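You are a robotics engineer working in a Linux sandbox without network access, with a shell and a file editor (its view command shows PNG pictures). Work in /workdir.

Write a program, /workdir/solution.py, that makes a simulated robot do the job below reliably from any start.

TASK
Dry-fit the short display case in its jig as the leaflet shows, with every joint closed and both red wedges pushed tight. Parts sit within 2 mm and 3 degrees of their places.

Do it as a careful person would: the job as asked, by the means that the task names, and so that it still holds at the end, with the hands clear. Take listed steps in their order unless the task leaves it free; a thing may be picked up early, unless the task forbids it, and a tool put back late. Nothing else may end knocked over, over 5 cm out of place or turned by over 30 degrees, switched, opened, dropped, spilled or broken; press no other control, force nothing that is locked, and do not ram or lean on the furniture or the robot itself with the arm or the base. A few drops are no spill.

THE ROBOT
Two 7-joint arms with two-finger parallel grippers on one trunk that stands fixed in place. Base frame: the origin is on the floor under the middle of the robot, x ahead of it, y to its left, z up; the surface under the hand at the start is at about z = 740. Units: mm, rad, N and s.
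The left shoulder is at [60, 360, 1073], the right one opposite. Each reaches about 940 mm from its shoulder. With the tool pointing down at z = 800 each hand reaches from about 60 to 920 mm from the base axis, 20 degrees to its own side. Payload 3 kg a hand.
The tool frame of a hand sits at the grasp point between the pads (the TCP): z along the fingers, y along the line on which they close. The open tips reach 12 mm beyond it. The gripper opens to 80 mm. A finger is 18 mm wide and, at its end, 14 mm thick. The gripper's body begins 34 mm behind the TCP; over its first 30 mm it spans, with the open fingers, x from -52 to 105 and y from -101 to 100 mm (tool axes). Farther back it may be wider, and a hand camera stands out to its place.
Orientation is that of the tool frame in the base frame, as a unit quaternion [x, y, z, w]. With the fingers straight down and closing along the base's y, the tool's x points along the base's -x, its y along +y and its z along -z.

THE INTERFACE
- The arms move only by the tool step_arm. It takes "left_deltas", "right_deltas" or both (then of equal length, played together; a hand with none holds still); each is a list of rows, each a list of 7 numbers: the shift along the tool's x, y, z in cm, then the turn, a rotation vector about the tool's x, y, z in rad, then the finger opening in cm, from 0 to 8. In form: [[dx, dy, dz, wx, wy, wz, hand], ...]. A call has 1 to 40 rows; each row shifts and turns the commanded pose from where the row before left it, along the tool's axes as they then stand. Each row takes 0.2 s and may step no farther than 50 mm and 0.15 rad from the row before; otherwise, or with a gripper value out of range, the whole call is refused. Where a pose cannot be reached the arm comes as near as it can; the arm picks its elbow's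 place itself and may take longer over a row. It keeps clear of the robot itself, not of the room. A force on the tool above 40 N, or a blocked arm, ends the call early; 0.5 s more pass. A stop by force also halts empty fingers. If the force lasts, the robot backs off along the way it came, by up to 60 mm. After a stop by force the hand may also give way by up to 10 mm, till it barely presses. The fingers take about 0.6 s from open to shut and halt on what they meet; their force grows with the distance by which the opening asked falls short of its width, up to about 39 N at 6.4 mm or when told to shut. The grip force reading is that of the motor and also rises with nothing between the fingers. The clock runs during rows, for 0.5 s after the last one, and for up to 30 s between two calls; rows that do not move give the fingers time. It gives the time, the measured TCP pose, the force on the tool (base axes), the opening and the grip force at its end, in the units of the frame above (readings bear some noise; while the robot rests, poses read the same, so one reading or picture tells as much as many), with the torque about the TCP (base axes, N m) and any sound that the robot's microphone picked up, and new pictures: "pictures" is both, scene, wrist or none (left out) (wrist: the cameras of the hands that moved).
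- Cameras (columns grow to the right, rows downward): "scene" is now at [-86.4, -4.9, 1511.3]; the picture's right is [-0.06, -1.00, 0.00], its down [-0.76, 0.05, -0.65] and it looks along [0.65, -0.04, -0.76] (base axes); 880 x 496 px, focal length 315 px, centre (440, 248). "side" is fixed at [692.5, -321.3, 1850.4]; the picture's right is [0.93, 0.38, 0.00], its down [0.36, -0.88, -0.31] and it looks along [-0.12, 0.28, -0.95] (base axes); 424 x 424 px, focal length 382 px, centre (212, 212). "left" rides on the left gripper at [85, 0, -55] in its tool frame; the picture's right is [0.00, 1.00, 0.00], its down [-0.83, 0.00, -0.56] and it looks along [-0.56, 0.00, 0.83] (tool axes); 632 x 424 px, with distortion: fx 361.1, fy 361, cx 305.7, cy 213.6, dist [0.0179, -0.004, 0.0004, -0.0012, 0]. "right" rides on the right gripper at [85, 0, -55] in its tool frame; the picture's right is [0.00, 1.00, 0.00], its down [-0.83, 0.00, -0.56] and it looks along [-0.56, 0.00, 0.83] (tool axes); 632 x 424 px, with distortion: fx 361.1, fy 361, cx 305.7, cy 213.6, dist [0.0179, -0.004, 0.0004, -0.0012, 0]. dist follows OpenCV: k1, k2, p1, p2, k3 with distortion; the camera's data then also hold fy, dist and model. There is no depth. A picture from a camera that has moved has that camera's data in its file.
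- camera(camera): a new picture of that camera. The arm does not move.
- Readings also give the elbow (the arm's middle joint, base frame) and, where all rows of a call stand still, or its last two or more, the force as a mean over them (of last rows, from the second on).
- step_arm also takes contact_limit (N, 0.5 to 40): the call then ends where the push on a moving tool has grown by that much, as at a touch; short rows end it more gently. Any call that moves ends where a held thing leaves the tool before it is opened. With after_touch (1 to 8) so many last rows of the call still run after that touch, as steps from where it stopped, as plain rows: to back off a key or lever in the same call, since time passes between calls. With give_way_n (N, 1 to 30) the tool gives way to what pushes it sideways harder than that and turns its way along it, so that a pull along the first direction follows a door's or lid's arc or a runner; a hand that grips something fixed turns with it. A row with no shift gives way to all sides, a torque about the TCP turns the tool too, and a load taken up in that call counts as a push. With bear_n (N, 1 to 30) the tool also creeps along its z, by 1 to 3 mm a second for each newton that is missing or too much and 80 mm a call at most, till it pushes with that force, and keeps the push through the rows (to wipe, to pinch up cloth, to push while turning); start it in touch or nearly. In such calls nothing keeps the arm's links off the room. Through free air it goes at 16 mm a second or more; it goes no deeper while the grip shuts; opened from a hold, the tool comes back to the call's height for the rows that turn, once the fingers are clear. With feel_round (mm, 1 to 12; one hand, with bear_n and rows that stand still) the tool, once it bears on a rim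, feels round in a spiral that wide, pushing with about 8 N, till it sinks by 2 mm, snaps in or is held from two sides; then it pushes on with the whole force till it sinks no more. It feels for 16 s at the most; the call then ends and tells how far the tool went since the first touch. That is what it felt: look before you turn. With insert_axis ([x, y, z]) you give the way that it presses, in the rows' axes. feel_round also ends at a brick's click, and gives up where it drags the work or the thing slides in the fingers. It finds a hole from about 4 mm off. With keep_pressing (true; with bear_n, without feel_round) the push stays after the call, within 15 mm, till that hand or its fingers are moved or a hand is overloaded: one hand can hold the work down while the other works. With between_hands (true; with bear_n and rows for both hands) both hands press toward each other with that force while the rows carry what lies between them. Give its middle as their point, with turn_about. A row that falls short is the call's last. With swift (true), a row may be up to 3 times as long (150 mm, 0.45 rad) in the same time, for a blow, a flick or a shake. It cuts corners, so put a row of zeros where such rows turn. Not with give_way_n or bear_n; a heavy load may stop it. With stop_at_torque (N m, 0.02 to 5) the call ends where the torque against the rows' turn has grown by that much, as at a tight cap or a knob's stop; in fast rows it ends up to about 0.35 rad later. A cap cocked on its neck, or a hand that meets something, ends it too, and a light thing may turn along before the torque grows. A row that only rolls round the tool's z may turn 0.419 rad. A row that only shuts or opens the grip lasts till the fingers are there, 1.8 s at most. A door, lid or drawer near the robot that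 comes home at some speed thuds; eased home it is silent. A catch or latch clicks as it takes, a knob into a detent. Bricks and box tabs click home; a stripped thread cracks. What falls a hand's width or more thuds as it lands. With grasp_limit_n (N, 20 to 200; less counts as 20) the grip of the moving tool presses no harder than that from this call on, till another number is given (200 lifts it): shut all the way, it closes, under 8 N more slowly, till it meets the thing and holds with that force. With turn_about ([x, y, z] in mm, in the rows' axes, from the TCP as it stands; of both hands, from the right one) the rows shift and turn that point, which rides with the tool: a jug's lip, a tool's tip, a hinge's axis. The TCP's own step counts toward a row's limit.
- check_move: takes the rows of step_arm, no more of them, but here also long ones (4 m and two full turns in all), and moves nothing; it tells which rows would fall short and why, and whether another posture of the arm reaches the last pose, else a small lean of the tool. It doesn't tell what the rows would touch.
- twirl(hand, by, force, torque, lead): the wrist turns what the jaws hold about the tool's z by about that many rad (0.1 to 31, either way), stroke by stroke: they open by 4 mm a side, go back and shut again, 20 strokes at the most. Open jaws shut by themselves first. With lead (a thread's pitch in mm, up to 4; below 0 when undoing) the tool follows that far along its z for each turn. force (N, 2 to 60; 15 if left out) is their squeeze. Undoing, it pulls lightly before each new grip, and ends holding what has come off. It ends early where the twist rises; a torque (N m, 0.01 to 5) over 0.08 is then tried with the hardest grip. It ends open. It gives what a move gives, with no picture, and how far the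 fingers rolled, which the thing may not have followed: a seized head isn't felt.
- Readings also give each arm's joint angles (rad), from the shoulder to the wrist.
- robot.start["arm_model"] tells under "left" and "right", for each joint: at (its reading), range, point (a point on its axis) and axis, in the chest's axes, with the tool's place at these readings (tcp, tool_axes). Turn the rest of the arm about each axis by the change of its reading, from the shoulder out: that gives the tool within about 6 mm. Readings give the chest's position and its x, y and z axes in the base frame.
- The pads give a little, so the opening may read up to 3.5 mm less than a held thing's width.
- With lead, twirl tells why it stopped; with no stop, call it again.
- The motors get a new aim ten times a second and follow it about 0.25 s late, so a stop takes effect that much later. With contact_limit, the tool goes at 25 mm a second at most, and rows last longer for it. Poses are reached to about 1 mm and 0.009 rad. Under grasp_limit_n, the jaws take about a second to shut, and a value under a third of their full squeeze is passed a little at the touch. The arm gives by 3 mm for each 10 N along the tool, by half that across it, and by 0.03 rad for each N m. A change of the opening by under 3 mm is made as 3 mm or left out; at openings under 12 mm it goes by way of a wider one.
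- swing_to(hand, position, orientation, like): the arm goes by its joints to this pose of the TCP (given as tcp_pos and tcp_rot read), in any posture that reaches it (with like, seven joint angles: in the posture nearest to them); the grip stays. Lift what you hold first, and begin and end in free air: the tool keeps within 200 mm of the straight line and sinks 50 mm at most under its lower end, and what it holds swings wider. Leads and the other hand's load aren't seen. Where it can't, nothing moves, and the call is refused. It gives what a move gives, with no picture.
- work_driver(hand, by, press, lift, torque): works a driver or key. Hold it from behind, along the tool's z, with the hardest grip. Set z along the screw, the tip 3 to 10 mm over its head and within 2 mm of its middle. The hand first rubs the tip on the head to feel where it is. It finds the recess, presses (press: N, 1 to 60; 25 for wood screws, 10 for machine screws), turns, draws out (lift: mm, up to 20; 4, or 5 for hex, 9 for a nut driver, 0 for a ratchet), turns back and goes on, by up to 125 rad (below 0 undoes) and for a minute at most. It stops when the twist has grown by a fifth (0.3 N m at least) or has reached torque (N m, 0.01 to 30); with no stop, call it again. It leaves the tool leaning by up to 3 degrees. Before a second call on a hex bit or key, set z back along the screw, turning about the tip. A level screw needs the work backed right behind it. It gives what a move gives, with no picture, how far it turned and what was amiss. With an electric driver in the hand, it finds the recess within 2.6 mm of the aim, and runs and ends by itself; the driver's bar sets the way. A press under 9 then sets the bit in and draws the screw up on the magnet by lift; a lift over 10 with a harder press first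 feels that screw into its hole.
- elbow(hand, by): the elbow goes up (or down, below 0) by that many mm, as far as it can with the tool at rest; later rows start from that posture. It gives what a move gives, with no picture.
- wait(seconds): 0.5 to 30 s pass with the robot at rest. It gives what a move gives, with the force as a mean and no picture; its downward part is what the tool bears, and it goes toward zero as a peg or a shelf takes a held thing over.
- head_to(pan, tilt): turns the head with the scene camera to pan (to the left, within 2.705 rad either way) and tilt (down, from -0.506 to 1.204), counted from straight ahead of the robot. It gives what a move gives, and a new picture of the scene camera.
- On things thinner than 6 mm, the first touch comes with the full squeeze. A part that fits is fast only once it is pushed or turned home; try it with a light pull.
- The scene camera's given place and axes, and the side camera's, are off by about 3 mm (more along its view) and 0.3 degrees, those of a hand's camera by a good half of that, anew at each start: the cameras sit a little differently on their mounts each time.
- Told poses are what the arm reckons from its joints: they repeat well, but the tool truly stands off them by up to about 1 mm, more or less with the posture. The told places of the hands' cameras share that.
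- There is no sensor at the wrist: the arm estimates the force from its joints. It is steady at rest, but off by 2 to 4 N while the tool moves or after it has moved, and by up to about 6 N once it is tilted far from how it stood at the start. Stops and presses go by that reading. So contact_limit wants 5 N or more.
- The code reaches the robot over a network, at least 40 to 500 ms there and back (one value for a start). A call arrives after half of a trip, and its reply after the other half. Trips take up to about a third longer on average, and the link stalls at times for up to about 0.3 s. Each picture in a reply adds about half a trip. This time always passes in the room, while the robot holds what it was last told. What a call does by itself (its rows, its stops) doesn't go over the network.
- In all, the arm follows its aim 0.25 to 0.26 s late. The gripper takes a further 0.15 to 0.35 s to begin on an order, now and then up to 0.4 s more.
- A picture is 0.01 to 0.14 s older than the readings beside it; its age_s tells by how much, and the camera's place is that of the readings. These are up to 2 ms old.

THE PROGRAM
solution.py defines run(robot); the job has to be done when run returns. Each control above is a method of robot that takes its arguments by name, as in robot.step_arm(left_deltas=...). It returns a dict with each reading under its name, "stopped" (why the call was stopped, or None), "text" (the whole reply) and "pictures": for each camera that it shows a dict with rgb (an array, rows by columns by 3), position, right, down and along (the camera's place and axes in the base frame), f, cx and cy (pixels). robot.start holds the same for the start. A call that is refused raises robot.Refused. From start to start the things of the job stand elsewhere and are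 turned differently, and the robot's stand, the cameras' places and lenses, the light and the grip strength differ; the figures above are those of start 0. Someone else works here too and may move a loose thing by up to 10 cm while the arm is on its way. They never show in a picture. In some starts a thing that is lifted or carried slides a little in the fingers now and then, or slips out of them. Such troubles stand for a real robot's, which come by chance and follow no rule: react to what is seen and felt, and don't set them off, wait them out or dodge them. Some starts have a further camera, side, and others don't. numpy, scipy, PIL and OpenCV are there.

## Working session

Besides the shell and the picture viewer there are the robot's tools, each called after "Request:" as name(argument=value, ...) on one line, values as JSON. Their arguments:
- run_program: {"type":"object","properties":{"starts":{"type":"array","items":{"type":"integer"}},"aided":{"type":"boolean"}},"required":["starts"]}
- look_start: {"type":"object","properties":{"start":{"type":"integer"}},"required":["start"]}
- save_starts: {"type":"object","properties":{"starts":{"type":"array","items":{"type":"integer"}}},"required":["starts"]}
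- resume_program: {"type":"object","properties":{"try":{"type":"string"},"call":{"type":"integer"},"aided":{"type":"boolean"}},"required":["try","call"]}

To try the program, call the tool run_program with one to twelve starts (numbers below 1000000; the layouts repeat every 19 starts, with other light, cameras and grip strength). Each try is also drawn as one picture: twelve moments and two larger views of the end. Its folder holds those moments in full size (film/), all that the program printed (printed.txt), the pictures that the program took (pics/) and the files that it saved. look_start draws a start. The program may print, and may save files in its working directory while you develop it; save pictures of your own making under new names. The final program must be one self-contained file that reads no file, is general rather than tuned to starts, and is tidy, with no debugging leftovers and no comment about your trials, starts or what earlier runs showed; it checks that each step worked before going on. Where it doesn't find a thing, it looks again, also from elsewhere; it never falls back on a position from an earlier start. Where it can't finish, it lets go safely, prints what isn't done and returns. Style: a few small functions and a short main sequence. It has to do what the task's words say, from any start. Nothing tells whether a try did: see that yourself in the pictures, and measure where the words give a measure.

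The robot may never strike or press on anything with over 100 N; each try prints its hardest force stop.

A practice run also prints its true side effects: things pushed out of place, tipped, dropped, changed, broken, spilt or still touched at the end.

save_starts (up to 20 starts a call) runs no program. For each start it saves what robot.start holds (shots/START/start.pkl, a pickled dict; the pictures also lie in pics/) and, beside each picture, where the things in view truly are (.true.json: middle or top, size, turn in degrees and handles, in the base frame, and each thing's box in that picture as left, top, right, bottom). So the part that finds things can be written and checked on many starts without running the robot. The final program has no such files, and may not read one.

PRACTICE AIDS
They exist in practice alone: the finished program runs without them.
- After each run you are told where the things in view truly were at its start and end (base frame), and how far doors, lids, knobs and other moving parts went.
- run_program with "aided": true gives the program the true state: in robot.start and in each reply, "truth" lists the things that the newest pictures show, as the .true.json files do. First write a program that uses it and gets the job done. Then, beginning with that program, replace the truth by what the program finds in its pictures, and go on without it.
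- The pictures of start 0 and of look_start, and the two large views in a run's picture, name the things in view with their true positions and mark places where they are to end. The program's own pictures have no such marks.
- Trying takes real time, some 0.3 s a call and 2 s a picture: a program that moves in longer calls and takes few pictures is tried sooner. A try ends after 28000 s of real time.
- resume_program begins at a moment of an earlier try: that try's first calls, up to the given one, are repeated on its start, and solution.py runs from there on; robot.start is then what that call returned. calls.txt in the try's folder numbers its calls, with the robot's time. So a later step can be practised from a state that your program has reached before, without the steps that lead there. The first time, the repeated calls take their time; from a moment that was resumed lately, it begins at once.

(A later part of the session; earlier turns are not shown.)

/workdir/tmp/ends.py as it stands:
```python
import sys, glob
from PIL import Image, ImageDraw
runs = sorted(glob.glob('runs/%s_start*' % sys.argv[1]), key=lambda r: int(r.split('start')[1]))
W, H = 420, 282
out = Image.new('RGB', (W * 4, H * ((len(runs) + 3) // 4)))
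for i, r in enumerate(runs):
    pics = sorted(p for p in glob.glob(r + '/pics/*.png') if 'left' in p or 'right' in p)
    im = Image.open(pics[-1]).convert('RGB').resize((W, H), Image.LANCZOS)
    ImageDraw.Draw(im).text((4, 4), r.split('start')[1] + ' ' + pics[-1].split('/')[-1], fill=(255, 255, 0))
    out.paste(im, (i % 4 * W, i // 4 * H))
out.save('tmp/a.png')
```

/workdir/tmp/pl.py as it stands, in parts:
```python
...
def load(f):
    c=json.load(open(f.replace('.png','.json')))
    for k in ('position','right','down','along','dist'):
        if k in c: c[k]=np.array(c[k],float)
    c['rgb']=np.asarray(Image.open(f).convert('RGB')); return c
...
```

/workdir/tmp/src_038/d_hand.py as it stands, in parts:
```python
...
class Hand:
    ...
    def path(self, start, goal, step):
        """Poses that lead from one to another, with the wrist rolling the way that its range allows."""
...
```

Request:
run_program(starts=[116,117,118,119,120,121,122,123,124,125,126,127])

```text
start 116: the program ran to its end; ended at 1293 s after 530 calls; force stops 0; side effects: none; picture: runs/038_start116/film.png
truly, at the start (base frame, mm): grooved cherry side middle [792.0, 79.0, 766.0], turned -89.0 degrees; grooved cherry side middle [841.0, 48.0, 766.0], turned 92.0 degrees; cherry end piece middle [703.0, 310.0, 766.0], turned 74.0 degrees; red wedge middle [911.0, -172.0, 752.0], turned -53.0 degrees; cherry end piece middle [645.0, -189.0, 766.0], turned -87.0 degrees; red wedge middle [719.0, -397.0, 752.0], turned 123.0 degrees; walnut back board middle [584.0, 552.0, 759.0], turned -92.0 degrees; walnut back board middle [582.0, 474.0, 759.0], turned -92.0 degrees; walnut back board middle [579.0, 396.0, 759.0], turned -92.0 degrees; walnut back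 board middle [759.0, 546.0, 759.0], turned -92.0 degrees; walnut back board middle [757.0, 468.0, 759.0], turned -92.0 degrees; walnut back board middle [754.0, 390.0, 759.0], turned -92.0 degrees; short maple divider middle [537.0, -233.0, 769.0], turned -91.0 degrees; short maple divider middle [536.0, -263.0, 769.0], turned -91.0 degrees; short maple divider middle [536.0, -293.0, 769.0], turned -91.0 degrees; short maple divider middle [535.0, -323.0, 769.0], turned -91.0 degrees
truly, at the end (base frame, mm): grooved cherry side middle [712.0, 61.0, 778.0], turned -90.0 degrees; grooved cherry side middle [568.0, 61.0, 778.0], turned 90.0 degrees; cherry end piece middle [640.0, 213.0, 778.0], turned 90.0 degrees; red wedge middle [539.0, -25.0, 764.0], turned -90.0 degrees; cherry end piece middle [640.0, -91.0, 778.0], turned -90.0 degrees; red wedge middle [539.0, 175.0, 764.0], turned -90.0 degrees; walnut back board middle [640.0, -11.0, 761.0], turned -90.0 degrees; walnut back board middle [640.0, 85.0, 761.0], turned -90.0 degrees; walnut back board middle [641.0, 181.0, 761.0], turned -90.0 degrees; walnut back board middle [640.0, -58.0, 761.0], turned -90.0 degrees; walnut back board middle [640.0, 37.0, 761.0], turned -90.0 degrees; walnut back board middle [640.0, 133.0, 761.0], turned -90.0 degrees; short maple divider middle [640.0, 169.0, 784.0], turned 90.0 degrees; short maple divider middle [641.0, 133.0, 784.0], turned -90.0 degrees; short maple divider middle [641.0, 97.0, 784.0], turned -90.0 degrees; short maple divider middle [641.0, 61.0, 784.0], turned -90.0 degrees

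start 117: the program ran to its end; ended at 1492 s after 640 calls; force stops 0; side effects: none; picture: runs/038_start117/film.png
truly, at the start (base frame, mm): grooved cherry side middle [676.0, 81.0, 766.0], turned 98.0 degrees; grooved cherry side middle [759.0, 163.0, 766.0], turned 96.0 degrees; cherry end piece middle [601.0, 347.0, 766.0], turned -114.0 degrees; red wedge middle [765.0, -160.0, 752.0], turned -29.0 degrees; cherry end piece middle [509.0, -118.0, 766.0], turned -85.0 degrees; red wedge middle [678.0, -279.0, 752.0], turned 33.0 degrees; walnut back board middle [493.0, 597.0, 759.0], turned -82.0 degrees; walnut back board middle [503.0, 519.0, 759.0], turned -82.0 degrees; walnut back board middle [514.0, 442.0, 759.0], turned -82.0 degrees; walnut back board middle [666.0, 620.0, 759.0], turned -82.0 degrees; walnut back board middle [677.0, 543.0, 759.0], turned -82.0 degrees; walnut back board middle [687.0, 466.0, 759.0], turned -82.0 degrees; short maple divider middle [521.0, -176.0, 769.0], turned -80.0 degrees; short maple divider middle [526.0, -206.0, 769.0], turned -80.0 degrees; short maple divider middle [531.0, -236.0, 769.0], turned -80.0 degrees; short maple divider middle [536.0, -265.0, 769.0], turned -80.0 degrees
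truly, at the end (base frame, mm): grooved cherry side middle [468.0, 111.0, 778.0], turned 90.0 degrees; grooved cherry side middle [612.0, 111.0, 778.0], turned -90.0 degrees; cherry end piece middle [540.0, -41.0, 778.0], turned -90.0 degrees; red wedge middle [439.0, 225.0, 764.0], turned -90.0 degrees; cherry end piece middle [540.0, 263.0, 778.0], turned 90.0 degrees; red wedge middle [439.0, 25.0, 764.0], turned -90.0 degrees; walnut back board middle [540.0, 39.0, 761.0], turned -90.0 degrees; walnut back board middle [540.0, 135.0, 761.0], turned -90.0 degrees; walnut back board middle [541.0, 230.0, 761.0], turned -90.0 degrees; walnut back board middle [540.0, -9.0, 761.0], turned -90.0 degrees; walnut back board middle [540.0, 87.0, 761.0], turned -90.0 degrees; walnut back board middle [540.0, 183.0, 761.0], turned -90.0 degrees; short maple divider middle [541.0, 219.0, 784.0], turned 90.0 degrees; short maple divider middle [541.0, 183.0, 784.0], turned 90.0 degrees; short maple divider middle [541.0, 147.0, 784.0], turned -90.0 degrees; short maple divider middle [540.0, 111.0, 784.0], turned -90.0 degrees
Trouble: a part slipped out of the left hand.
Trouble: a part slipped out of the left hand.

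start 118: the program ran to its end; ended at 1350 s after 576 calls; force stops 0; side effects: none; picture: runs/038_start118/film.png
truly, at the start (base frame, mm): grooved cherry side middle [683.0, 18.0, 766.0], turned -89.0 degrees; grooved cherry side middle [738.0, 110.0, 766.0], turned 84.0 degrees; cherry end piece middle [458.0, 245.0, 766.0], turned 97.0 degrees; red wedge middle [786.0, -303.0, 752.0], turned -100.0 degrees; cherry end piece middle [545.0, -229.0, 766.0], turned -90.0 degrees; red wedge middle [684.0, -226.0, 752.0], turned 66.0 degrees; walnut back board middle [536.0, 499.0, 759.0], turned -94.0 degrees; walnut back board middle [530.0, 421.0, 759.0], turned -94.0 degrees; walnut back board middle [525.0, 343.0, 759.0], turned -94.0 degrees; walnut back board middle [710.0, 487.0, 759.0], turned -94.0 degrees; walnut back board middle [705.0, 409.0, 759.0], turned -94.0 degrees; walnut back board middle [699.0, 331.0, 759.0], turned -94.0 degrees; short maple divider middle [550.0, -295.0, 769.0], turned -106.0 degrees; short maple divider middle [542.0, -323.0, 769.0], turned -106.0 degrees; short maple divider middle [534.0, -352.0, 769.0], turned -106.0 degrees; short maple divider middle [526.0, -381.0, 769.0], turned -106.0 degrees
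truly, at the end (base frame, mm): grooved cherry side middle [612.0, 10.0, 778.0], turned -90.0 degrees; grooved cherry side middle [468.0, 10.0, 778.0], turned 90.0 degrees; cherry end piece middle [540.0, 162.0, 778.0], turned 90.0 degrees; red wedge middle [439.0, 125.0, 764.0], turned -90.0 degrees; cherry end piece middle [540.0, -142.0, 778.0], turned -90.0 degrees; red wedge middle [439.0, -75.0, 764.0], turned -90.0 degrees; walnut back board middle [540.0, -60.0, 761.0], turned -90.0 degrees; walnut back board middle [540.0, 35.0, 761.0], turned -90.0 degrees; walnut back board middle [541.0, 131.0, 761.0], turned -90.0 degrees; walnut back board middle [540.0, -108.0, 761.0], turned -90.0 degrees; walnut back board middle [540.0, -12.0, 761.0], turned -90.0 degrees; walnut back board middle [540.0, 83.0, 761.0], turned -90.0 degrees; short maple divider middle [541.0, 119.0, 784.0], turned -90.0 degrees; short maple divider middle [541.0, 82.0, 784.0], turned -90.0 degrees; short maple divider middle [540.0, 46.0, 784.0], turned -90.0 degrees; short maple divider middle [541.0, 10.0, 784.0], turned -90.0 degrees
Trouble: the wedge was not between the fingers.

start 119: the program ran to its end; ended at 1198 s after 540 calls; force stops 0; side effects: none; picture: runs/038_start119/film.png
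truly, at the start (base frame, mm): grooved cherry side middle [722.0, 77.0, 766.0], turned -89.0 degrees; grooved cherry side middle [791.0, 166.0, 766.0], turned 103.0 degrees; cherry end piece middle [632.0, 290.0, 766.0], turned 94.0 degrees; red wedge middle [807.0, -120.0, 752.0], turned 72.0 degrees; cherry end piece middle [798.0, -352.0, 766.0], turned -86.0 degrees; red wedge middle [729.0, -251.0, 752.0], turned 116.0 degrees; walnut back board middle [511.0, 539.0, 759.0], turned -91.0 degrees; walnut back board middle [510.0, 461.0, 759.0], turned -91.0 degrees; walnut back board middle [509.0, 383.0, 759.0], turned -91.0 degrees; walnut back board middle [686.0, 536.0, 759.0], turned -91.0 degrees; walnut back board middle [685.0, 458.0, 759.0], turned -91.0 degrees; walnut back board middle [684.0, 380.0, 759.0], turned -91.0 degrees; short maple divider middle [565.0, -224.0, 769.0], turned -107.0 degrees; short maple divider middle [557.0, -253.0, 769.0], turned -107.0 degrees; short maple divider middle [548.0, -281.0, 769.0], turned -107.0 degrees; short maple divider middle [540.0, -310.0, 769.0], turned -107.0 degrees
truly, at the end (base frame, mm): grooved cherry side middle [662.0, 61.0, 778.0], turned -90.0 degrees; grooved cherry side middle [518.0, 61.0, 778.0], turned 90.0 degrees; cherry end piece middle [590.0, 213.0, 778.0], turned 90.0 degrees; red wedge middle [489.0, -25.0, 764.0], turned -90.0 degrees; cherry end piece middle [590.0, -91.0, 778.0], turned -90.0 degrees; red wedge middle [489.0, 175.0, 764.0], turned -90.0 degrees; walnut back board middle [590.0, -11.0, 761.0], turned -90.0 degrees; walnut back board middle [590.0, 85.0, 761.0], turned -90.0 degrees; walnut back board middle [590.0, 181.0, 761.0], turned -90.0 degrees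; walnut back board middle [590.0, -59.0, 761.0], turned -90.0 degrees; walnut back board middle [590.0, 37.0, 761.0], turned -90.0 degrees; walnut back board middle [590.0, 133.0, 761.0], turned -90.0 degrees; short maple divider middle [591.0, 169.0, 784.0], turned -90.0 degrees; short maple divider middle [591.0, 133.0, 784.0], turned -90.0 degrees; short maple divider middle [591.0, 97.0, 784.0], turned -90.0 degrees; short maple divider middle [591.0, 61.0, 784.0], turned -90.0 degrees

start 120: the program ran to its end; ended at 1565 s after 671 calls; force stops 0; side effects: none; picture: runs/038_start120/film.png
truly, at the start (base frame, mm): grooved cherry side middle [692.0, 134.0, 766.0], turned -82.0 degrees; grooved cherry side middle [761.0, 40.0, 766.0], turned -88.0 degrees; cherry end piece middle [630.0, 677.0, 766.0], turned 100.0 degrees; red wedge middle [659.0, -105.0, 752.0], turned 33.0 degrees; cherry end piece middle [511.0, -152.0, 766.0], turned -103.0 degrees; red wedge middle [766.0, -238.0, 752.0], turned 7.0 degrees; walnut back board middle [548.0, 528.0, 759.0], turned -84.0 degrees; walnut back board middle [556.0, 450.0, 759.0], turned -84.0 degrees; walnut back board middle [565.0, 373.0, 759.0], turned -84.0 degrees; walnut back board middle [722.0, 546.0, 759.0], turned -84.0 degrees; walnut back board middle [730.0, 469.0, 759.0], turned -84.0 degrees; walnut back board middle [739.0, 391.0, 759.0], turned -84.0 degrees; short maple divider middle [561.0, -225.0, 769.0], turned -80.0 degrees; short maple divider middle [566.0, -254.0, 769.0], turned -80.0 degrees; short maple divider middle [571.0, -284.0, 769.0], turned -80.0 degrees; short maple divider middle [576.0, -314.0, 769.0], turned -80.0 degrees
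truly, at the end (base frame, mm): grooved cherry side middle [612.0, 110.0, 778.0], turned -90.0 degrees; grooved cherry side middle [468.0, 110.0, 778.0], turned 90.0 degrees; cherry end piece middle [540.0, -42.0, 778.0], turned -90.0 degrees; red wedge middle [439.0, 26.0, 764.0], turned -90.0 degrees; cherry end piece middle [540.0, 262.0, 778.0], turned 90.0 degrees; red wedge middle [439.0, 225.0, 764.0], turned -90.0 degrees; walnut back board middle [541.0, 87.0, 761.0], turned -90.0 degrees; walnut back board middle [541.0, 230.0, 761.0], turned -90.0 degrees; walnut back board middle [541.0, -8.0, 761.0], turned 90.0 degrees; walnut back board middle [541.0, 39.0, 761.0], turned -90.0 degrees; walnut back board middle [541.0, 135.0, 761.0], turned -90.0 degrees; walnut back board middle [541.0, 182.0, 761.0], turned -90.0 degrees; short maple divider middle [540.0, 218.0, 784.0], turned -90.0 degrees; short maple divider middle [541.0, 183.0, 784.0], turned -90.0 degrees; short maple divider middle [540.0, 147.0, 784.0], turned -90.0 degrees; short maple divider middle [541.0, 111.0, 784.0], turned -90.0 degrees
Trouble: a part slipped out of the left hand.
Trouble: the wedge was not between the fingers.

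start 121: the program ran to its end; ended at 1210 s after 527 calls; force stops 0; side effects: none; picture: runs/038_start121/film.png
truly, at the start (base frame, mm): grooved cherry side middle [630.0, 100.0, 766.0], turned -87.0 degrees; grooved cherry side middle [692.0, 68.0, 766.0], turned 93.0 degrees; cherry end piece middle [472.0, 344.0, 766.0], turned 85.0 degrees; red wedge middle [635.0, -169.0, 752.0], turned 29.0 degrees; cherry end piece middle [562.0, -369.0, 766.0], turned -177.0 degrees; red wedge middle [727.0, -297.0, 752.0], turned 142.0 degrees; walnut back board middle [503.0, 584.0, 759.0], turned -83.0 degrees; walnut back board middle [513.0, 506.0, 759.0], turned -83.0 degrees; walnut back board middle [523.0, 429.0, 759.0], turned -83.0 degrees; walnut back board middle [677.0, 605.0, 759.0], turned -83.0 degrees; walnut back board middle [687.0, 528.0, 759.0], turned -83.0 degrees; walnut back board middle [696.0, 451.0, 759.0], turned -83.0 degrees; short maple divider middle [435.0, -142.0, 769.0], turned -83.0 degrees; short maple divider middle [439.0, -172.0, 769.0], turned -83.0 degrees; short maple divider middle [443.0, -202.0, 769.0], turned -83.0 degrees; short maple divider middle [447.0, -232.0, 769.0], turned -83.0 degrees
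truly, at the end (base frame, mm): grooved cherry side middle [562.0, 111.0, 778.0], turned -90.0 degrees; grooved cherry side middle [418.0, 111.0, 778.0], turned 90.0 degrees; cherry end piece middle [490.0, 263.0, 778.0], turned 90.0 degrees; red wedge middle [389.0, 25.0, 764.0], turned -90.0 degrees; cherry end piece middle [490.0, -41.0, 778.0], turned -90.0 degrees; red wedge middle [389.0, 225.0, 764.0], turned -90.0 degrees; walnut back board middle [491.0, 40.0, 761.0], turned -90.0 degrees; walnut back board middle [491.0, 183.0, 761.0], turned -90.0 degrees; walnut back board middle [491.0, 231.0, 761.0], turned -90.0 degrees; walnut back board middle [491.0, -8.0, 761.0], turned -90.0 degrees; walnut back board middle [491.0, 88.0, 761.0], turned -90.0 degrees; walnut back board middle [491.0, 135.0, 761.0], turned -90.0 degrees; short maple divider middle [491.0, 219.0, 784.0], turned -90.0 degrees; short maple divider middle [491.0, 182.0, 784.0], turned 90.0 degrees; short maple divider middle [491.0, 146.0, 784.0], turned 90.0 degrees; short maple divider middle [491.0, 110.0, 784.0], turned 90.0 degrees

start 122: the program ran to its end; ended at 1260 s after 568 calls; force stops 0; side effects: none; picture: runs/038_start122/film.png
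truly, at the start (base frame, mm): grooved cherry side middle [644.0, 87.0, 766.0], turned -89.0 degrees; grooved cherry side middle [681.0, 140.0, 766.0], turned 91.0 degrees; cherry end piece middle [518.0, 656.0, 766.0], turned -81.0 degrees; red wedge middle [730.0, -168.0, 752.0], turned -129.0 degrees; cherry end piece middle [473.0, -150.0, 766.0], turned -95.0 degrees; red wedge middle [598.0, -408.0, 752.0], turned -25.0 degrees; walnut back board middle [494.0, 541.0, 759.0], turned -89.0 degrees; walnut back board middle [495.0, 463.0, 759.0], turned -89.0 degrees; walnut back board middle [496.0, 385.0, 759.0], turned -89.0 degrees; walnut back board middle [669.0, 542.0, 759.0], turned -89.0 degrees; walnut back board middle [670.0, 464.0, 759.0], turned -89.0 degrees; walnut back board middle [671.0, 386.0, 759.0], turned -89.0 degrees; short maple divider middle [450.0, -224.0, 769.0], turned -89.0 degrees; short maple divider middle [450.0, -254.0, 769.0], turned -89.0 degrees; short maple divider middle [451.0, -284.0, 769.0], turned -89.0 degrees; short maple divider middle [451.0, -314.0, 769.0], turned -89.0 degrees
truly, at the end (base frame, mm): grooved cherry side middle [562.0, 111.0, 778.0], turned -90.0 degrees; grooved cherry side middle [418.0, 111.0, 778.0], turned 90.0 degrees; cherry end piece middle [490.0, -41.0, 778.0], turned -90.0 degrees; red wedge middle [389.0, 225.0, 764.0], turned -90.0 degrees; cherry end piece middle [490.0, 263.0, 778.0], turned 90.0 degrees; red wedge middle [389.0, 25.0, 764.0], turned -90.0 degrees; walnut back board middle [490.0, 40.0, 761.0], turned -90.0 degrees; walnut back board middle [491.0, 183.0, 761.0], turned -90.0 degrees; walnut back board middle [491.0, 230.0, 761.0], turned -90.0 degrees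; walnut back board middle [490.0, -9.0, 761.0], turned -90.0 degrees; walnut back board middle [490.0, 87.0, 761.0], turned -90.0 degrees; walnut back board middle [490.0, 135.0, 761.0], turned -90.0 degrees; short maple divider middle [491.0, 219.0, 784.0], turned 90.0 degrees; short maple divider middle [490.0, 183.0, 784.0], turned 90.0 degrees; short maple divider middle [491.0, 146.0, 784.0], turned 90.0 degrees; short maple divider middle [491.0, 111.0, 784.0], turned -90.0 degrees
Trouble: the wedge was not between the fingers.

start 123: the program ran to its end; ended at 1310 s after 588 calls; force stops 0; side effects: none; picture: runs/038_start123/film.png
truly, at the start (base frame, mm): grooved cherry side middle [781.0, -5.0, 766.0], turned -90.0 degrees; grooved cherry side middle [836.0, -123.0, 766.0], turned 88.0 degrees; cherry end piece middle [885.0, 276.0, 766.0], turned -7.0 degrees; red wedge middle [717.0, -292.0, 752.0], turned -90.0 degrees; cherry end piece middle [560.0, -219.0, 766.0], turned -100.0 degrees; red wedge middle [747.0, -461.0, 752.0], turned -173.0 degrees; walnut back board middle [561.0, 505.0, 759.0], turned -91.0 degrees; walnut back board middle [560.0, 427.0, 759.0], turned -91.0 degrees; walnut back board middle [559.0, 349.0, 759.0], turned -91.0 degrees; walnut back board middle [736.0, 502.0, 759.0], turned -91.0 degrees; walnut back board middle [735.0, 424.0, 759.0], turned -91.0 degrees; walnut back board middle [734.0, 346.0, 759.0], turned -91.0 degrees; short maple divider middle [593.0, -274.0, 769.0], turned -86.0 degrees; short maple divider middle [595.0, -304.0, 769.0], turned -86.0 degrees; short maple divider middle [598.0, -334.0, 769.0], turned -86.0 degrees; short maple divider middle [600.0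, -364.0, 769.0], turned -86.0 degrees
truly, at the end (base frame, mm): grooved cherry side middle [712.0, 11.0, 778.0], turned -90.0 degrees; grooved cherry side middle [568.0, 11.0, 778.0], turned 90.0 degrees; cherry end piece middle [640.0, -141.0, 778.0], turned -90.0 degrees; red wedge middle [539.0, -75.0, 764.0], turned -90.0 degrees; cherry end piece middle [640.0, 163.0, 778.0], turned 90.0 degrees; red wedge middle [539.0, 125.0, 764.0], turned -90.0 degrees; walnut back board middle [641.0, -61.0, 761.0], turned -90.0 degrees; walnut back board middle [641.0, 35.0, 761.0], turned -90.0 degrees; walnut back board middle [641.0, 130.0, 761.0], turned -90.0 degrees; walnut back board middle [641.0, -109.0, 761.0], turned -90.0 degrees; walnut back board middle [641.0, -13.0, 761.0], turned -90.0 degrees; walnut back board middle [641.0, 83.0, 761.0], turned -90.0 degrees; short maple divider middle [641.0, 119.0, 784.0], turned -90.0 degrees; short maple divider middle [641.0, 83.0, 784.0], turned -90.0 degrees; short maple divider middle [641.0, 47.0, 784.0], turned -90.0 degrees; short maple divider middle [641.0, 11.0, 784.0], turned -90.0 degrees
Trouble: the wedge was not between the fingers.

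start 124: the program ran to its end; ended at 1295 s after 539 calls; force stops 0; side effects: none; picture: runs/038_start124/film.png
truly, at the start (base frame, mm): grooved cherry side middle [723.0, 131.0, 766.0], turned -92.0 degrees; grooved cherry side middle [794.0, 125.0, 766.0], turned 96.0 degrees; cherry end piece middle [583.0, 338.0, 766.0], turned 87.0 degrees; red wedge middle [736.0, -197.0, 752.0], turned 3.0 degrees; cherry end piece middle [535.0, -109.0, 766.0], turned -87.0 degrees; red wedge middle [666.0, -377.0, 752.0], turned 28.0 degrees; walnut back board middle [529.0, 610.0, 759.0], turned -103.0 degrees; walnut back board middle [512.0, 534.0, 759.0], turned -103.0 degrees; walnut back board middle [494.0, 458.0, 759.0], turned -103.0 degrees; walnut back board middle [700.0, 571.0, 759.0], turned -103.0 degrees; walnut back board middle [682.0, 495.0, 759.0], turned -103.0 degrees; walnut back board middle [665.0, 419.0, 759.0], turned -103.0 degrees; short maple divider middle [510.0, -168.0, 769.0], turned -82.0 degrees; short maple divider middle [514.0, -198.0, 769.0], turned -82.0 degrees; short maple divider middle [518.0, -228.0, 769.0], turned -82.0 degrees; short maple divider middle [522.0, -257.0, 769.0], turned -82.0 degrees
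truly, at the end (base frame, mm): grooved cherry side middle [662.0, 111.0, 778.0], turned -90.0 degrees; grooved cherry side middle [518.0, 111.0, 778.0], turned 90.0 degrees; cherry end piece middle [590.0, 263.0, 778.0], turned 90.0 degrees; red wedge middle [489.0, 225.0, 764.0], turned -90.0 degrees; cherry end piece middle [590.0, -41.0, 778.0], turned -90.0 degrees; red wedge middle [489.0, 25.0, 764.0], turned -90.0 degrees; walnut back board middle [590.0, -9.0, 761.0], turned -90.0 degrees; walnut back board middle [590.0, 87.0, 761.0], turned -90.0 degrees; walnut back board middle [590.0, 182.0, 761.0], turned -90.0 degrees; walnut back board middle [590.0, 39.0, 761.0], turned -90.0 degrees; walnut back board middle [590.0, 135.0, 761.0], turned -90.0 degrees; walnut back board middle [591.0, 230.0, 761.0], turned -90.0 degrees; short maple divider middle [591.0, 218.0, 784.0], turned 90.0 degrees; short maple divider middle [591.0, 183.0, 784.0], turned 90.0 degrees; short maple divider middle [591.0, 146.0, 784.0], turned 90.0 degrees; short maple divider middle [590.0, 111.0, 784.0], turned -90.0 degrees

start 125: the program ran to its end; ended at 1437 s after 595 calls; force stops 0; side effects: none; picture: runs/038_start125/film.png
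truly, at the start (base frame, mm): grooved cherry side middle [830.0, -115.0, 766.0], turned -97.0 degrees; grooved cherry side middle [765.0, 83.0, 766.0], turned 91.0 degrees; cherry end piece middle [505.0, 284.0, 766.0], turned 92.0 degrees; red wedge middle [742.0, -181.0, 752.0], turned -73.0 degrees; cherry end piece middle [544.0, -180.0, 766.0], turned -96.0 degrees; red wedge middle [694.0, -332.0, 752.0], turned 19.0 degrees; walnut back board middle [586.0, 514.0, 759.0], turned -79.0 degrees; walnut back board middle [601.0, 438.0, 759.0], turned -79.0 degrees; walnut back board middle [616.0, 361.0, 759.0], turned -79.0 degrees; walnut back board middle [758.0, 548.0, 759.0], turned -79.0 degrees; walnut back board middle [773.0, 471.0, 759.0], turned -79.0 degrees; walnut back board middle [788.0, 395.0, 759.0], turned -79.0 degrees; short maple divider middle [537.0, -265.0, 769.0], turned -82.0 degrees; short maple divider middle [542.0, -294.0, 769.0], turned -82.0 degrees; short maple divider middle [546.0, -324.0, 769.0], turned -82.0 degrees; short maple divider middle [550.0, -354.0, 769.0], turned -82.0 degrees
truly, at the end (base frame, mm): grooved cherry side middle [662.0, 61.0, 778.0], turned -90.0 degrees; grooved cherry side middle [518.0, 61.0, 778.0], turned 90.0 degrees; cherry end piece middle [590.0, 213.0, 778.0], turned 90.0 degrees; red wedge middle [489.0, 175.0, 764.0], turned -90.0 degrees; cherry end piece middle [590.0, -91.0, 778.0], turned -90.0 degrees; red wedge middle [489.0, -25.0, 764.0], turned -90.0 degrees; walnut back board middle [590.0, 37.0, 761.0], turned -90.0 degrees; walnut back board middle [590.0, 133.0, 761.0], turned -90.0 degrees; walnut back board middle [591.0, 180.0, 761.0], turned -90.0 degrees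; walnut back board middle [590.0, -58.0, 761.0], turned -90.0 degrees; walnut back board middle [590.0, -11.0, 761.0], turned -90.0 degrees; walnut back board middle [590.0, 85.0, 761.0], turned -90.0 degrees; short maple divider middle [590.0, 169.0, 784.0], turned -90.0 degrees; short maple divider middle [591.0, 133.0, 784.0], turned -90.0 degrees; short maple divider middle [591.0, 97.0, 784.0], turned -90.0 degrees; short maple divider middle [591.0, 61.0, 784.0], turned -90.0 degrees
Trouble: a part slipped out of the right hand.

start 126: the program ran to its end; ended at 1469 s after 585 calls; force stops 0; side effects: none; picture: runs/038_start126/film.png
truly, at the start (base frame, mm): grooved cherry side middle [786.0, 100.0, 766.0], turned 81.0 degrees; grooved cherry side middle [856.0, 368.0, 766.0], turned -91.0 degrees; cherry end piece middle [624.0, 347.0, 766.0], turned 89.0 degrees; red wedge middle [825.0, -157.0, 752.0], turned -14.0 degrees; cherry end piece middle [853.0, -268.0, 766.0], turned -139.0 degrees; red wedge middle [526.0, -252.0, 752.0], turned -149.0 degrees; walnut back board middle [569.0, 571.0, 759.0], turned -93.0 degrees; walnut back board middle [565.0, 493.0, 759.0], turned -93.0 degrees; walnut back board middle [561.0, 415.0, 759.0], turned -93.0 degrees; walnut back board middle [743.0, 563.0, 759.0], turned -93.0 degrees; walnut back board middle [740.0, 485.0, 759.0], turned -93.0 degrees; walnut back board middle [736.0, 407.0, 759.0], turned -93.0 degrees; short maple divider middle [667.0, -123.0, 769.0], turned -90.0 degrees; short maple divider middle [667.0, -153.0, 769.0], turned -90.0 degrees; short maple divider middle [667.0, -183.0, 769.0], turned -90.0 degrees; short maple divider middle [667.0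, -213.0, 769.0], turned -90.0 degrees
truly, at the end (base frame, mm): grooved cherry side middle [568.0, 111.0, 778.0], turned 90.0 degrees; grooved cherry side middle [712.0, 111.0, 778.0], turned -90.0 degrees; cherry end piece middle [640.0, 263.0, 778.0], turned 90.0 degrees; red wedge middle [539.0, 26.0, 764.0], turned -90.0 degrees; cherry end piece middle [640.0, -41.0, 778.0], turned -90.0 degrees; red wedge middle [539.0, 225.0, 764.0], turned -90.0 degrees; walnut back board middle [640.0, 40.0, 761.0], turned -90.0 degrees; walnut back board middle [640.0, 135.0, 761.0], turned -90.0 degrees; walnut back board middle [640.0, 230.0, 761.0], turned -90.0 degrees; walnut back board middle [640.0, -9.0, 761.0], turned -90.0 degrees; walnut back board middle [640.0, 87.0, 761.0], turned -90.0 degrees; walnut back board middle [640.0, 183.0, 761.0], turned -90.0 degrees; short maple divider middle [641.0, 219.0, 784.0], turned -90.0 degrees; short maple divider middle [641.0, 183.0, 784.0], turned 90.0 degrees; short maple divider middle [641.0, 147.0, 784.0], turned -90.0 degrees; short maple divider middle [641.0, 111.0, 784.0], turned -90.0 degrees
Trouble: a part slipped out of the right hand.

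start 127: the program ran to its end; ended at 1193 s after 557 calls; force stops 0; side effects: none; picture: runs/038_start127/film.png
truly, at the start (base frame, mm): grooved cherry side middle [729.0, -58.0, 766.0], turned -93.0 degrees; grooved cherry side middle [777.0, 35.0, 766.0], turned 90.0 degrees; cherry end piece middle [525.0, 300.0, 766.0], turned 85.0 degrees; red wedge middle [832.0, -254.0, 752.0], turned 110.0 degrees; cherry end piece middle [803.0, -363.0, 766.0], turned -85.0 degrees; red wedge middle [701.0, -489.0, 752.0], turned 0.0 degrees; walnut back board middle [591.0, 562.0, 759.0], turned -96.0 degrees; walnut back board middle [584.0, 485.0, 759.0], turned -96.0 degrees; walnut back board middle [576.0, 407.0, 759.0], turned -96.0 degrees; walnut back board middle [765.0, 545.0, 759.0], turned -96.0 degrees; walnut back board middle [758.0, 467.0, 759.0], turned -96.0 degrees; walnut back board middle [750.0, 390.0, 759.0], turned -96.0 degrees; short maple divider middle [526.0, -274.0, 769.0], turned -76.0 degrees; short maple divider middle [533.0, -303.0, 769.0], turned -76.0 degrees; short maple divider middle [541.0, -332.0, 769.0], turned -76.0 degrees; short maple divider middle [548.0, -361.0, 769.0], turned -76.0 degrees
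truly, at the end (base frame, mm): grooved cherry side middle [662.0, 60.0, 778.0], turned -90.0 degrees; grooved cherry side middle [518.0, 60.0, 778.0], turned 90.0 degrees; cherry end piece middle [590.0, 212.0, 778.0], turned 90.0 degrees; red wedge middle [489.0, -25.0, 764.0], turned -90.0 degrees; cherry end piece middle [590.0, -92.0, 778.0], turned -90.0 degrees; red wedge middle [489.0, 175.0, 764.0], turned -90.0 degrees; walnut back board middle [590.0, -11.0, 761.0], turned -90.0 degrees; walnut back board middle [590.0, 85.0, 761.0], turned -90.0 degrees; walnut back board middle [590.0, 180.0, 761.0], turned -90.0 degrees; walnut back board middle [590.0, -59.0, 761.0], turned -90.0 degrees; walnut back board middle [590.0, 37.0, 761.0], turned -90.0 degrees; walnut back board middle [590.0, 132.0, 761.0], turned -90.0 degrees; short maple divider middle [591.0, 169.0, 784.0], turned -90.0 degrees; short maple divider middle [590.0, 133.0, 784.0], turned -90.0 degrees; short maple divider middle [590.0, 97.0, 784.0], turned -90.0 degrees; short maple divider middle [591.0, 60.0, 784.0], turned -90.0 degrees
Trouble: a wedge is not tight.
```

```bash
cd /workdir && python tmp/ends.py 038 && cp tmp/a.png tmp/b.png; for s in 118 127; do echo == $s; cat runs/038_start$s/printed.txt; done; sed -n 300,306p runs/038_start118/calls.txt | cut -c1-220
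```

```text
== 118
Trouble: the wedge was not between the fingers.
== 127
Trouble: a wedge is not tight.
300 674.7 s step_arm
301 676.5 s step_arm
302 678.2 s step_arm
303 683.2 s step_arm
304 683.4 s camera
305 687.3 s step_arm
306 689.3 s step_arm
```

View /workdir/tmp/b.png

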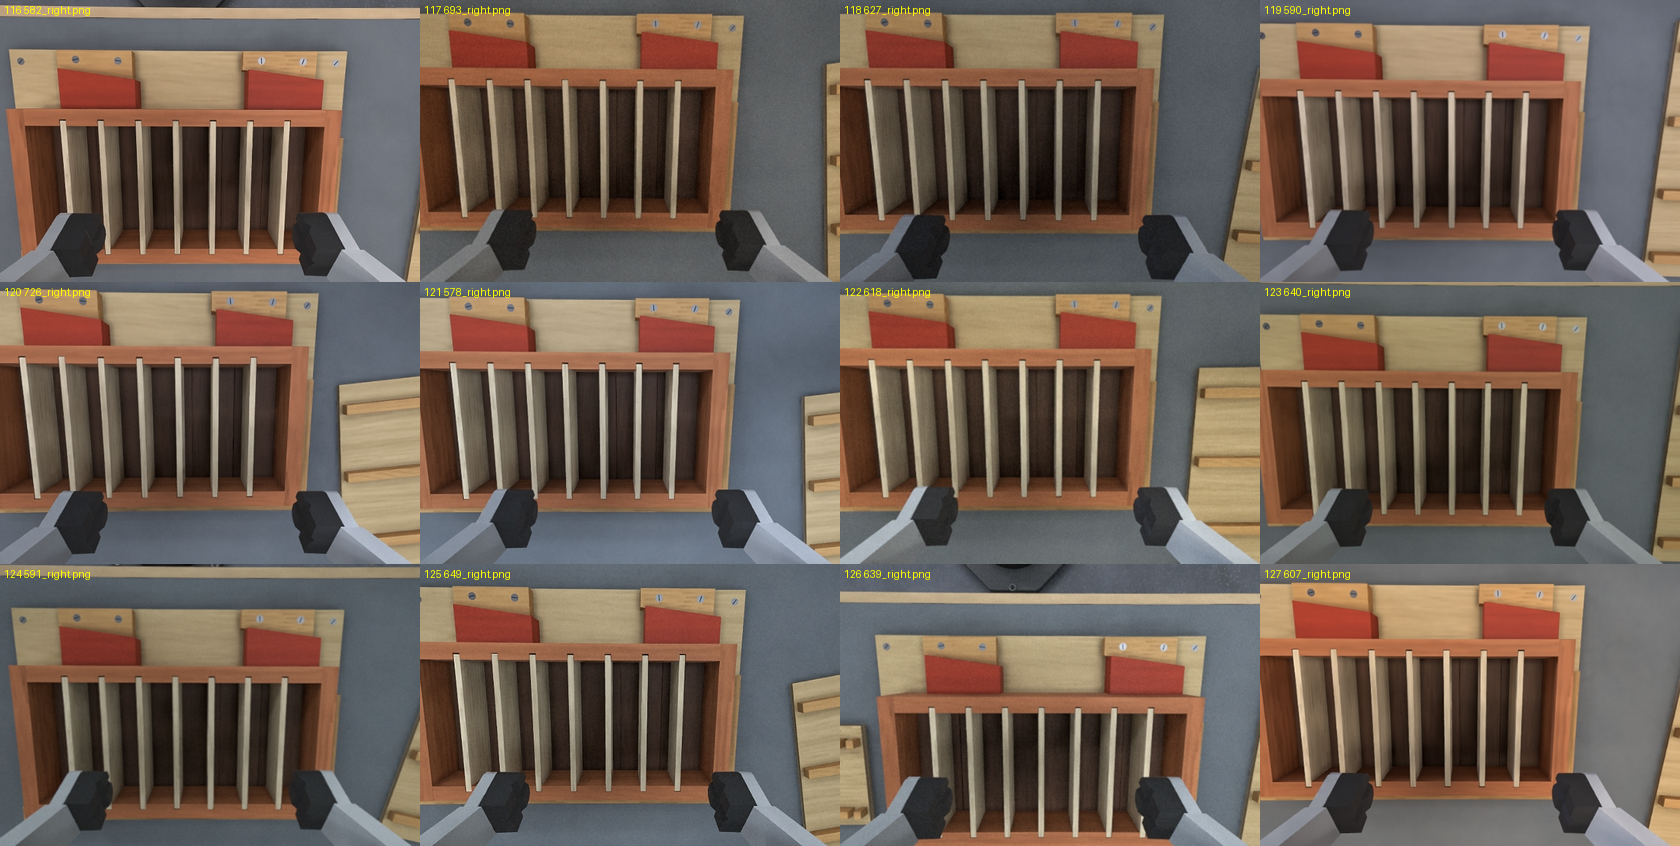

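```bash
cd /workdir && cat > tmp/resurvey.py <<'EOF'
import glob, json, os, sys
import numpy as np
from PIL import Image, ImageDraw
def pics(run):
    P=sorted((f for f in glob.glob(f'runs/{run}/pics/*.png') if ('left' in f or 'right' in f) and not os.path.basename(f).startswith('000')),key=lambda f:int(os.path.basename(f).split('_')[0]))
    return P,[np.array(json.load(open(f.replace('.png','.json')))['position']) for f in P]
for s in (118,120,122,123,127):
    P,X=pics(f'038_start{s}'); high=[i for i in range(20,len(P)) if X[i][2]>1020 and X[i-1][2]<1020 and 'left' in P[i]]
    print(s,[(i,os.path.basename(P[i])) for i in high if all(x[2]>1000 for x in X[i:i+10])],len(P))
EOF
python tmp/resurvey.py
```

```text
118 [(71, '378_left.png')] 131
120 [(34, '152_left.png'), (94, '445_left.png')] 160
122 [(69, '366_left.png')] 129
123 [(63, '341_left.png')] 132
127 [(68, '368_left.png')] 122
```

```bash
cd /workdir && cmp solution.py tmp/solution_038.py && echo same && wc -l solution.py && ls runs | tail -15 && for s in 118 120 122 123 127; do echo "== $s"; cat runs/038_start$s/printed.txt; done
```

```text
same
1934 solution.py
037_start113
037_start114
037_start115
038_start116
038_start117
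038_start118
038_start119
038_start120
038_start121
038_start122
038_start123
038_start124
038_start125
038_start126
038_start127
== 118
Trouble: the wedge was not between the fingers.
== 120
Trouble: a part slipped out of the left hand.
Trouble: the wedge was not between the fingers.
== 122
Trouble: the wedge was not between the fingers.
== 123
Trouble: the wedge was not between the fingers.
== 127
Trouble: a wedge is not tight.
```

```bash
cd /workdir && grep -n "wedge" solution.py | head -100; cat tmp/resurvey.py
```

```text
130:    """Plate, far fence, left fence, pad and wedge blocks; the origin is under the case's middle."""
161:    "wedge": Shape([prism([(-39.9, -9.7), (39.9, -20.7), (39.9, 20.9), (-39.9, 20.9)], 0, 23.9)]),
172:FLIPS = {"side": 4, "end": 2, "board": 1, "wedge": 4, "divider": 1}
376:    "wedge": Look(2, RED, (80, 40), 24, 0),
859:    "wedge": Grip(38, 10, pose(y=2.8, yaw=-0.07), (23, 25, 29), (0, -18, 18),
1044:    return [part for part in bodies if part.kind in ("side", "end", "wedge") and not part.fitted
1648:    ("wedge", FORWARD): (tool_pose(-24.6, 0, 24, -0.137), 0), ("wedge", LEFTWARD): (tool_pose(2.5, -54, 22), 0),
1660:    place, flat = bench.place(part), [part] * (part.kind in ("board", "wedge"))
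1815:def wedge_line(bench):
1819:def lay_wedge(bench):
1820:    """The first wedge is laid between the blocks, a finger's room from the case; the second beyond the case's end."""
1821:    start = bench.at(*((wedge_line(bench) - 3, -176) if bench.fitted("wedge") else (-136, 20)), 0, -QUARTER)
1822:    part = fetch(bench, "wedge", start)
1827:def seat_wedge(bench, wedge, force=20):
1828:    block = WEDGE_BLOCKS[bench.fitted("wedge").index(wedge)]
1829:    if bench.place(wedge)[0] < wedge_line(bench) - 5:
1830:        push(bench, wedge, FORWARD, wedge_line(bench) + 1, 6)
1831:    if not push(bench, wedge, LEFTWARD, block + 16, force) or bench.place(wedge)[1] < block + 3:
1832:        raise Trouble("a wedge is not tight")
1833:    wedge.tight = bench.place(wedge)[1]
1859:    """Where a divider looks high, the fingers feel for its top; a wedge that has worked loose is pushed again."""
1860:    bench.inspect(bench.fitted("side", "wedge") + [divider])
1869:    for wedge in bench.fitted("wedge"):
1870:        if bench.place(wedge)[1] < wedge.tight - 2.5:
1871:            seat_wedge(bench, wedge)
1872:            bench.inspect(bench.fitted("side", "end", "wedge"))
1884:    """Try the wedges once more, and measure the finished case."""
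1885:    for wedge in bench.fitted("wedge"):
1886:        seat_wedge(bench, wedge, 11)
1887:    bench.inspect(bench.fitted("side", "end", "wedge", "divider"))
1897:         + [Step("the wedges", lay_wedge, seat_wedge)] * 2 + [Step("the dividers", lay_divider, seat_divider)] * 7)
import glob, json, os, sys
import numpy as np
from PIL import Image, ImageDraw
def pics(run):
    P=sorted((f for f in glob.glob(f'runs/{run}/pics/*.png') if ('left' in f or 'right' in f) and not os.path.basename(f).startswith('000')),key=lambda f:int(os.path.basename(f).split('_')[0]))
    return P,[np.array(json.load(open(f.replace('.png','.json')))['position']) for f in P]
for s in (118,120,122,123,127):
    P,X=pics(f'038_start{s}'); high=[i for i in range(20,len(P)) if X[i][2]>1020 and X[i-1][2]<1020 and 'left' in P[i]]
    print(s,[(i,os.path.basename(P[i])) for i in high if all(x[2]>1000 for x in X[i:i+10])],len(P))
```

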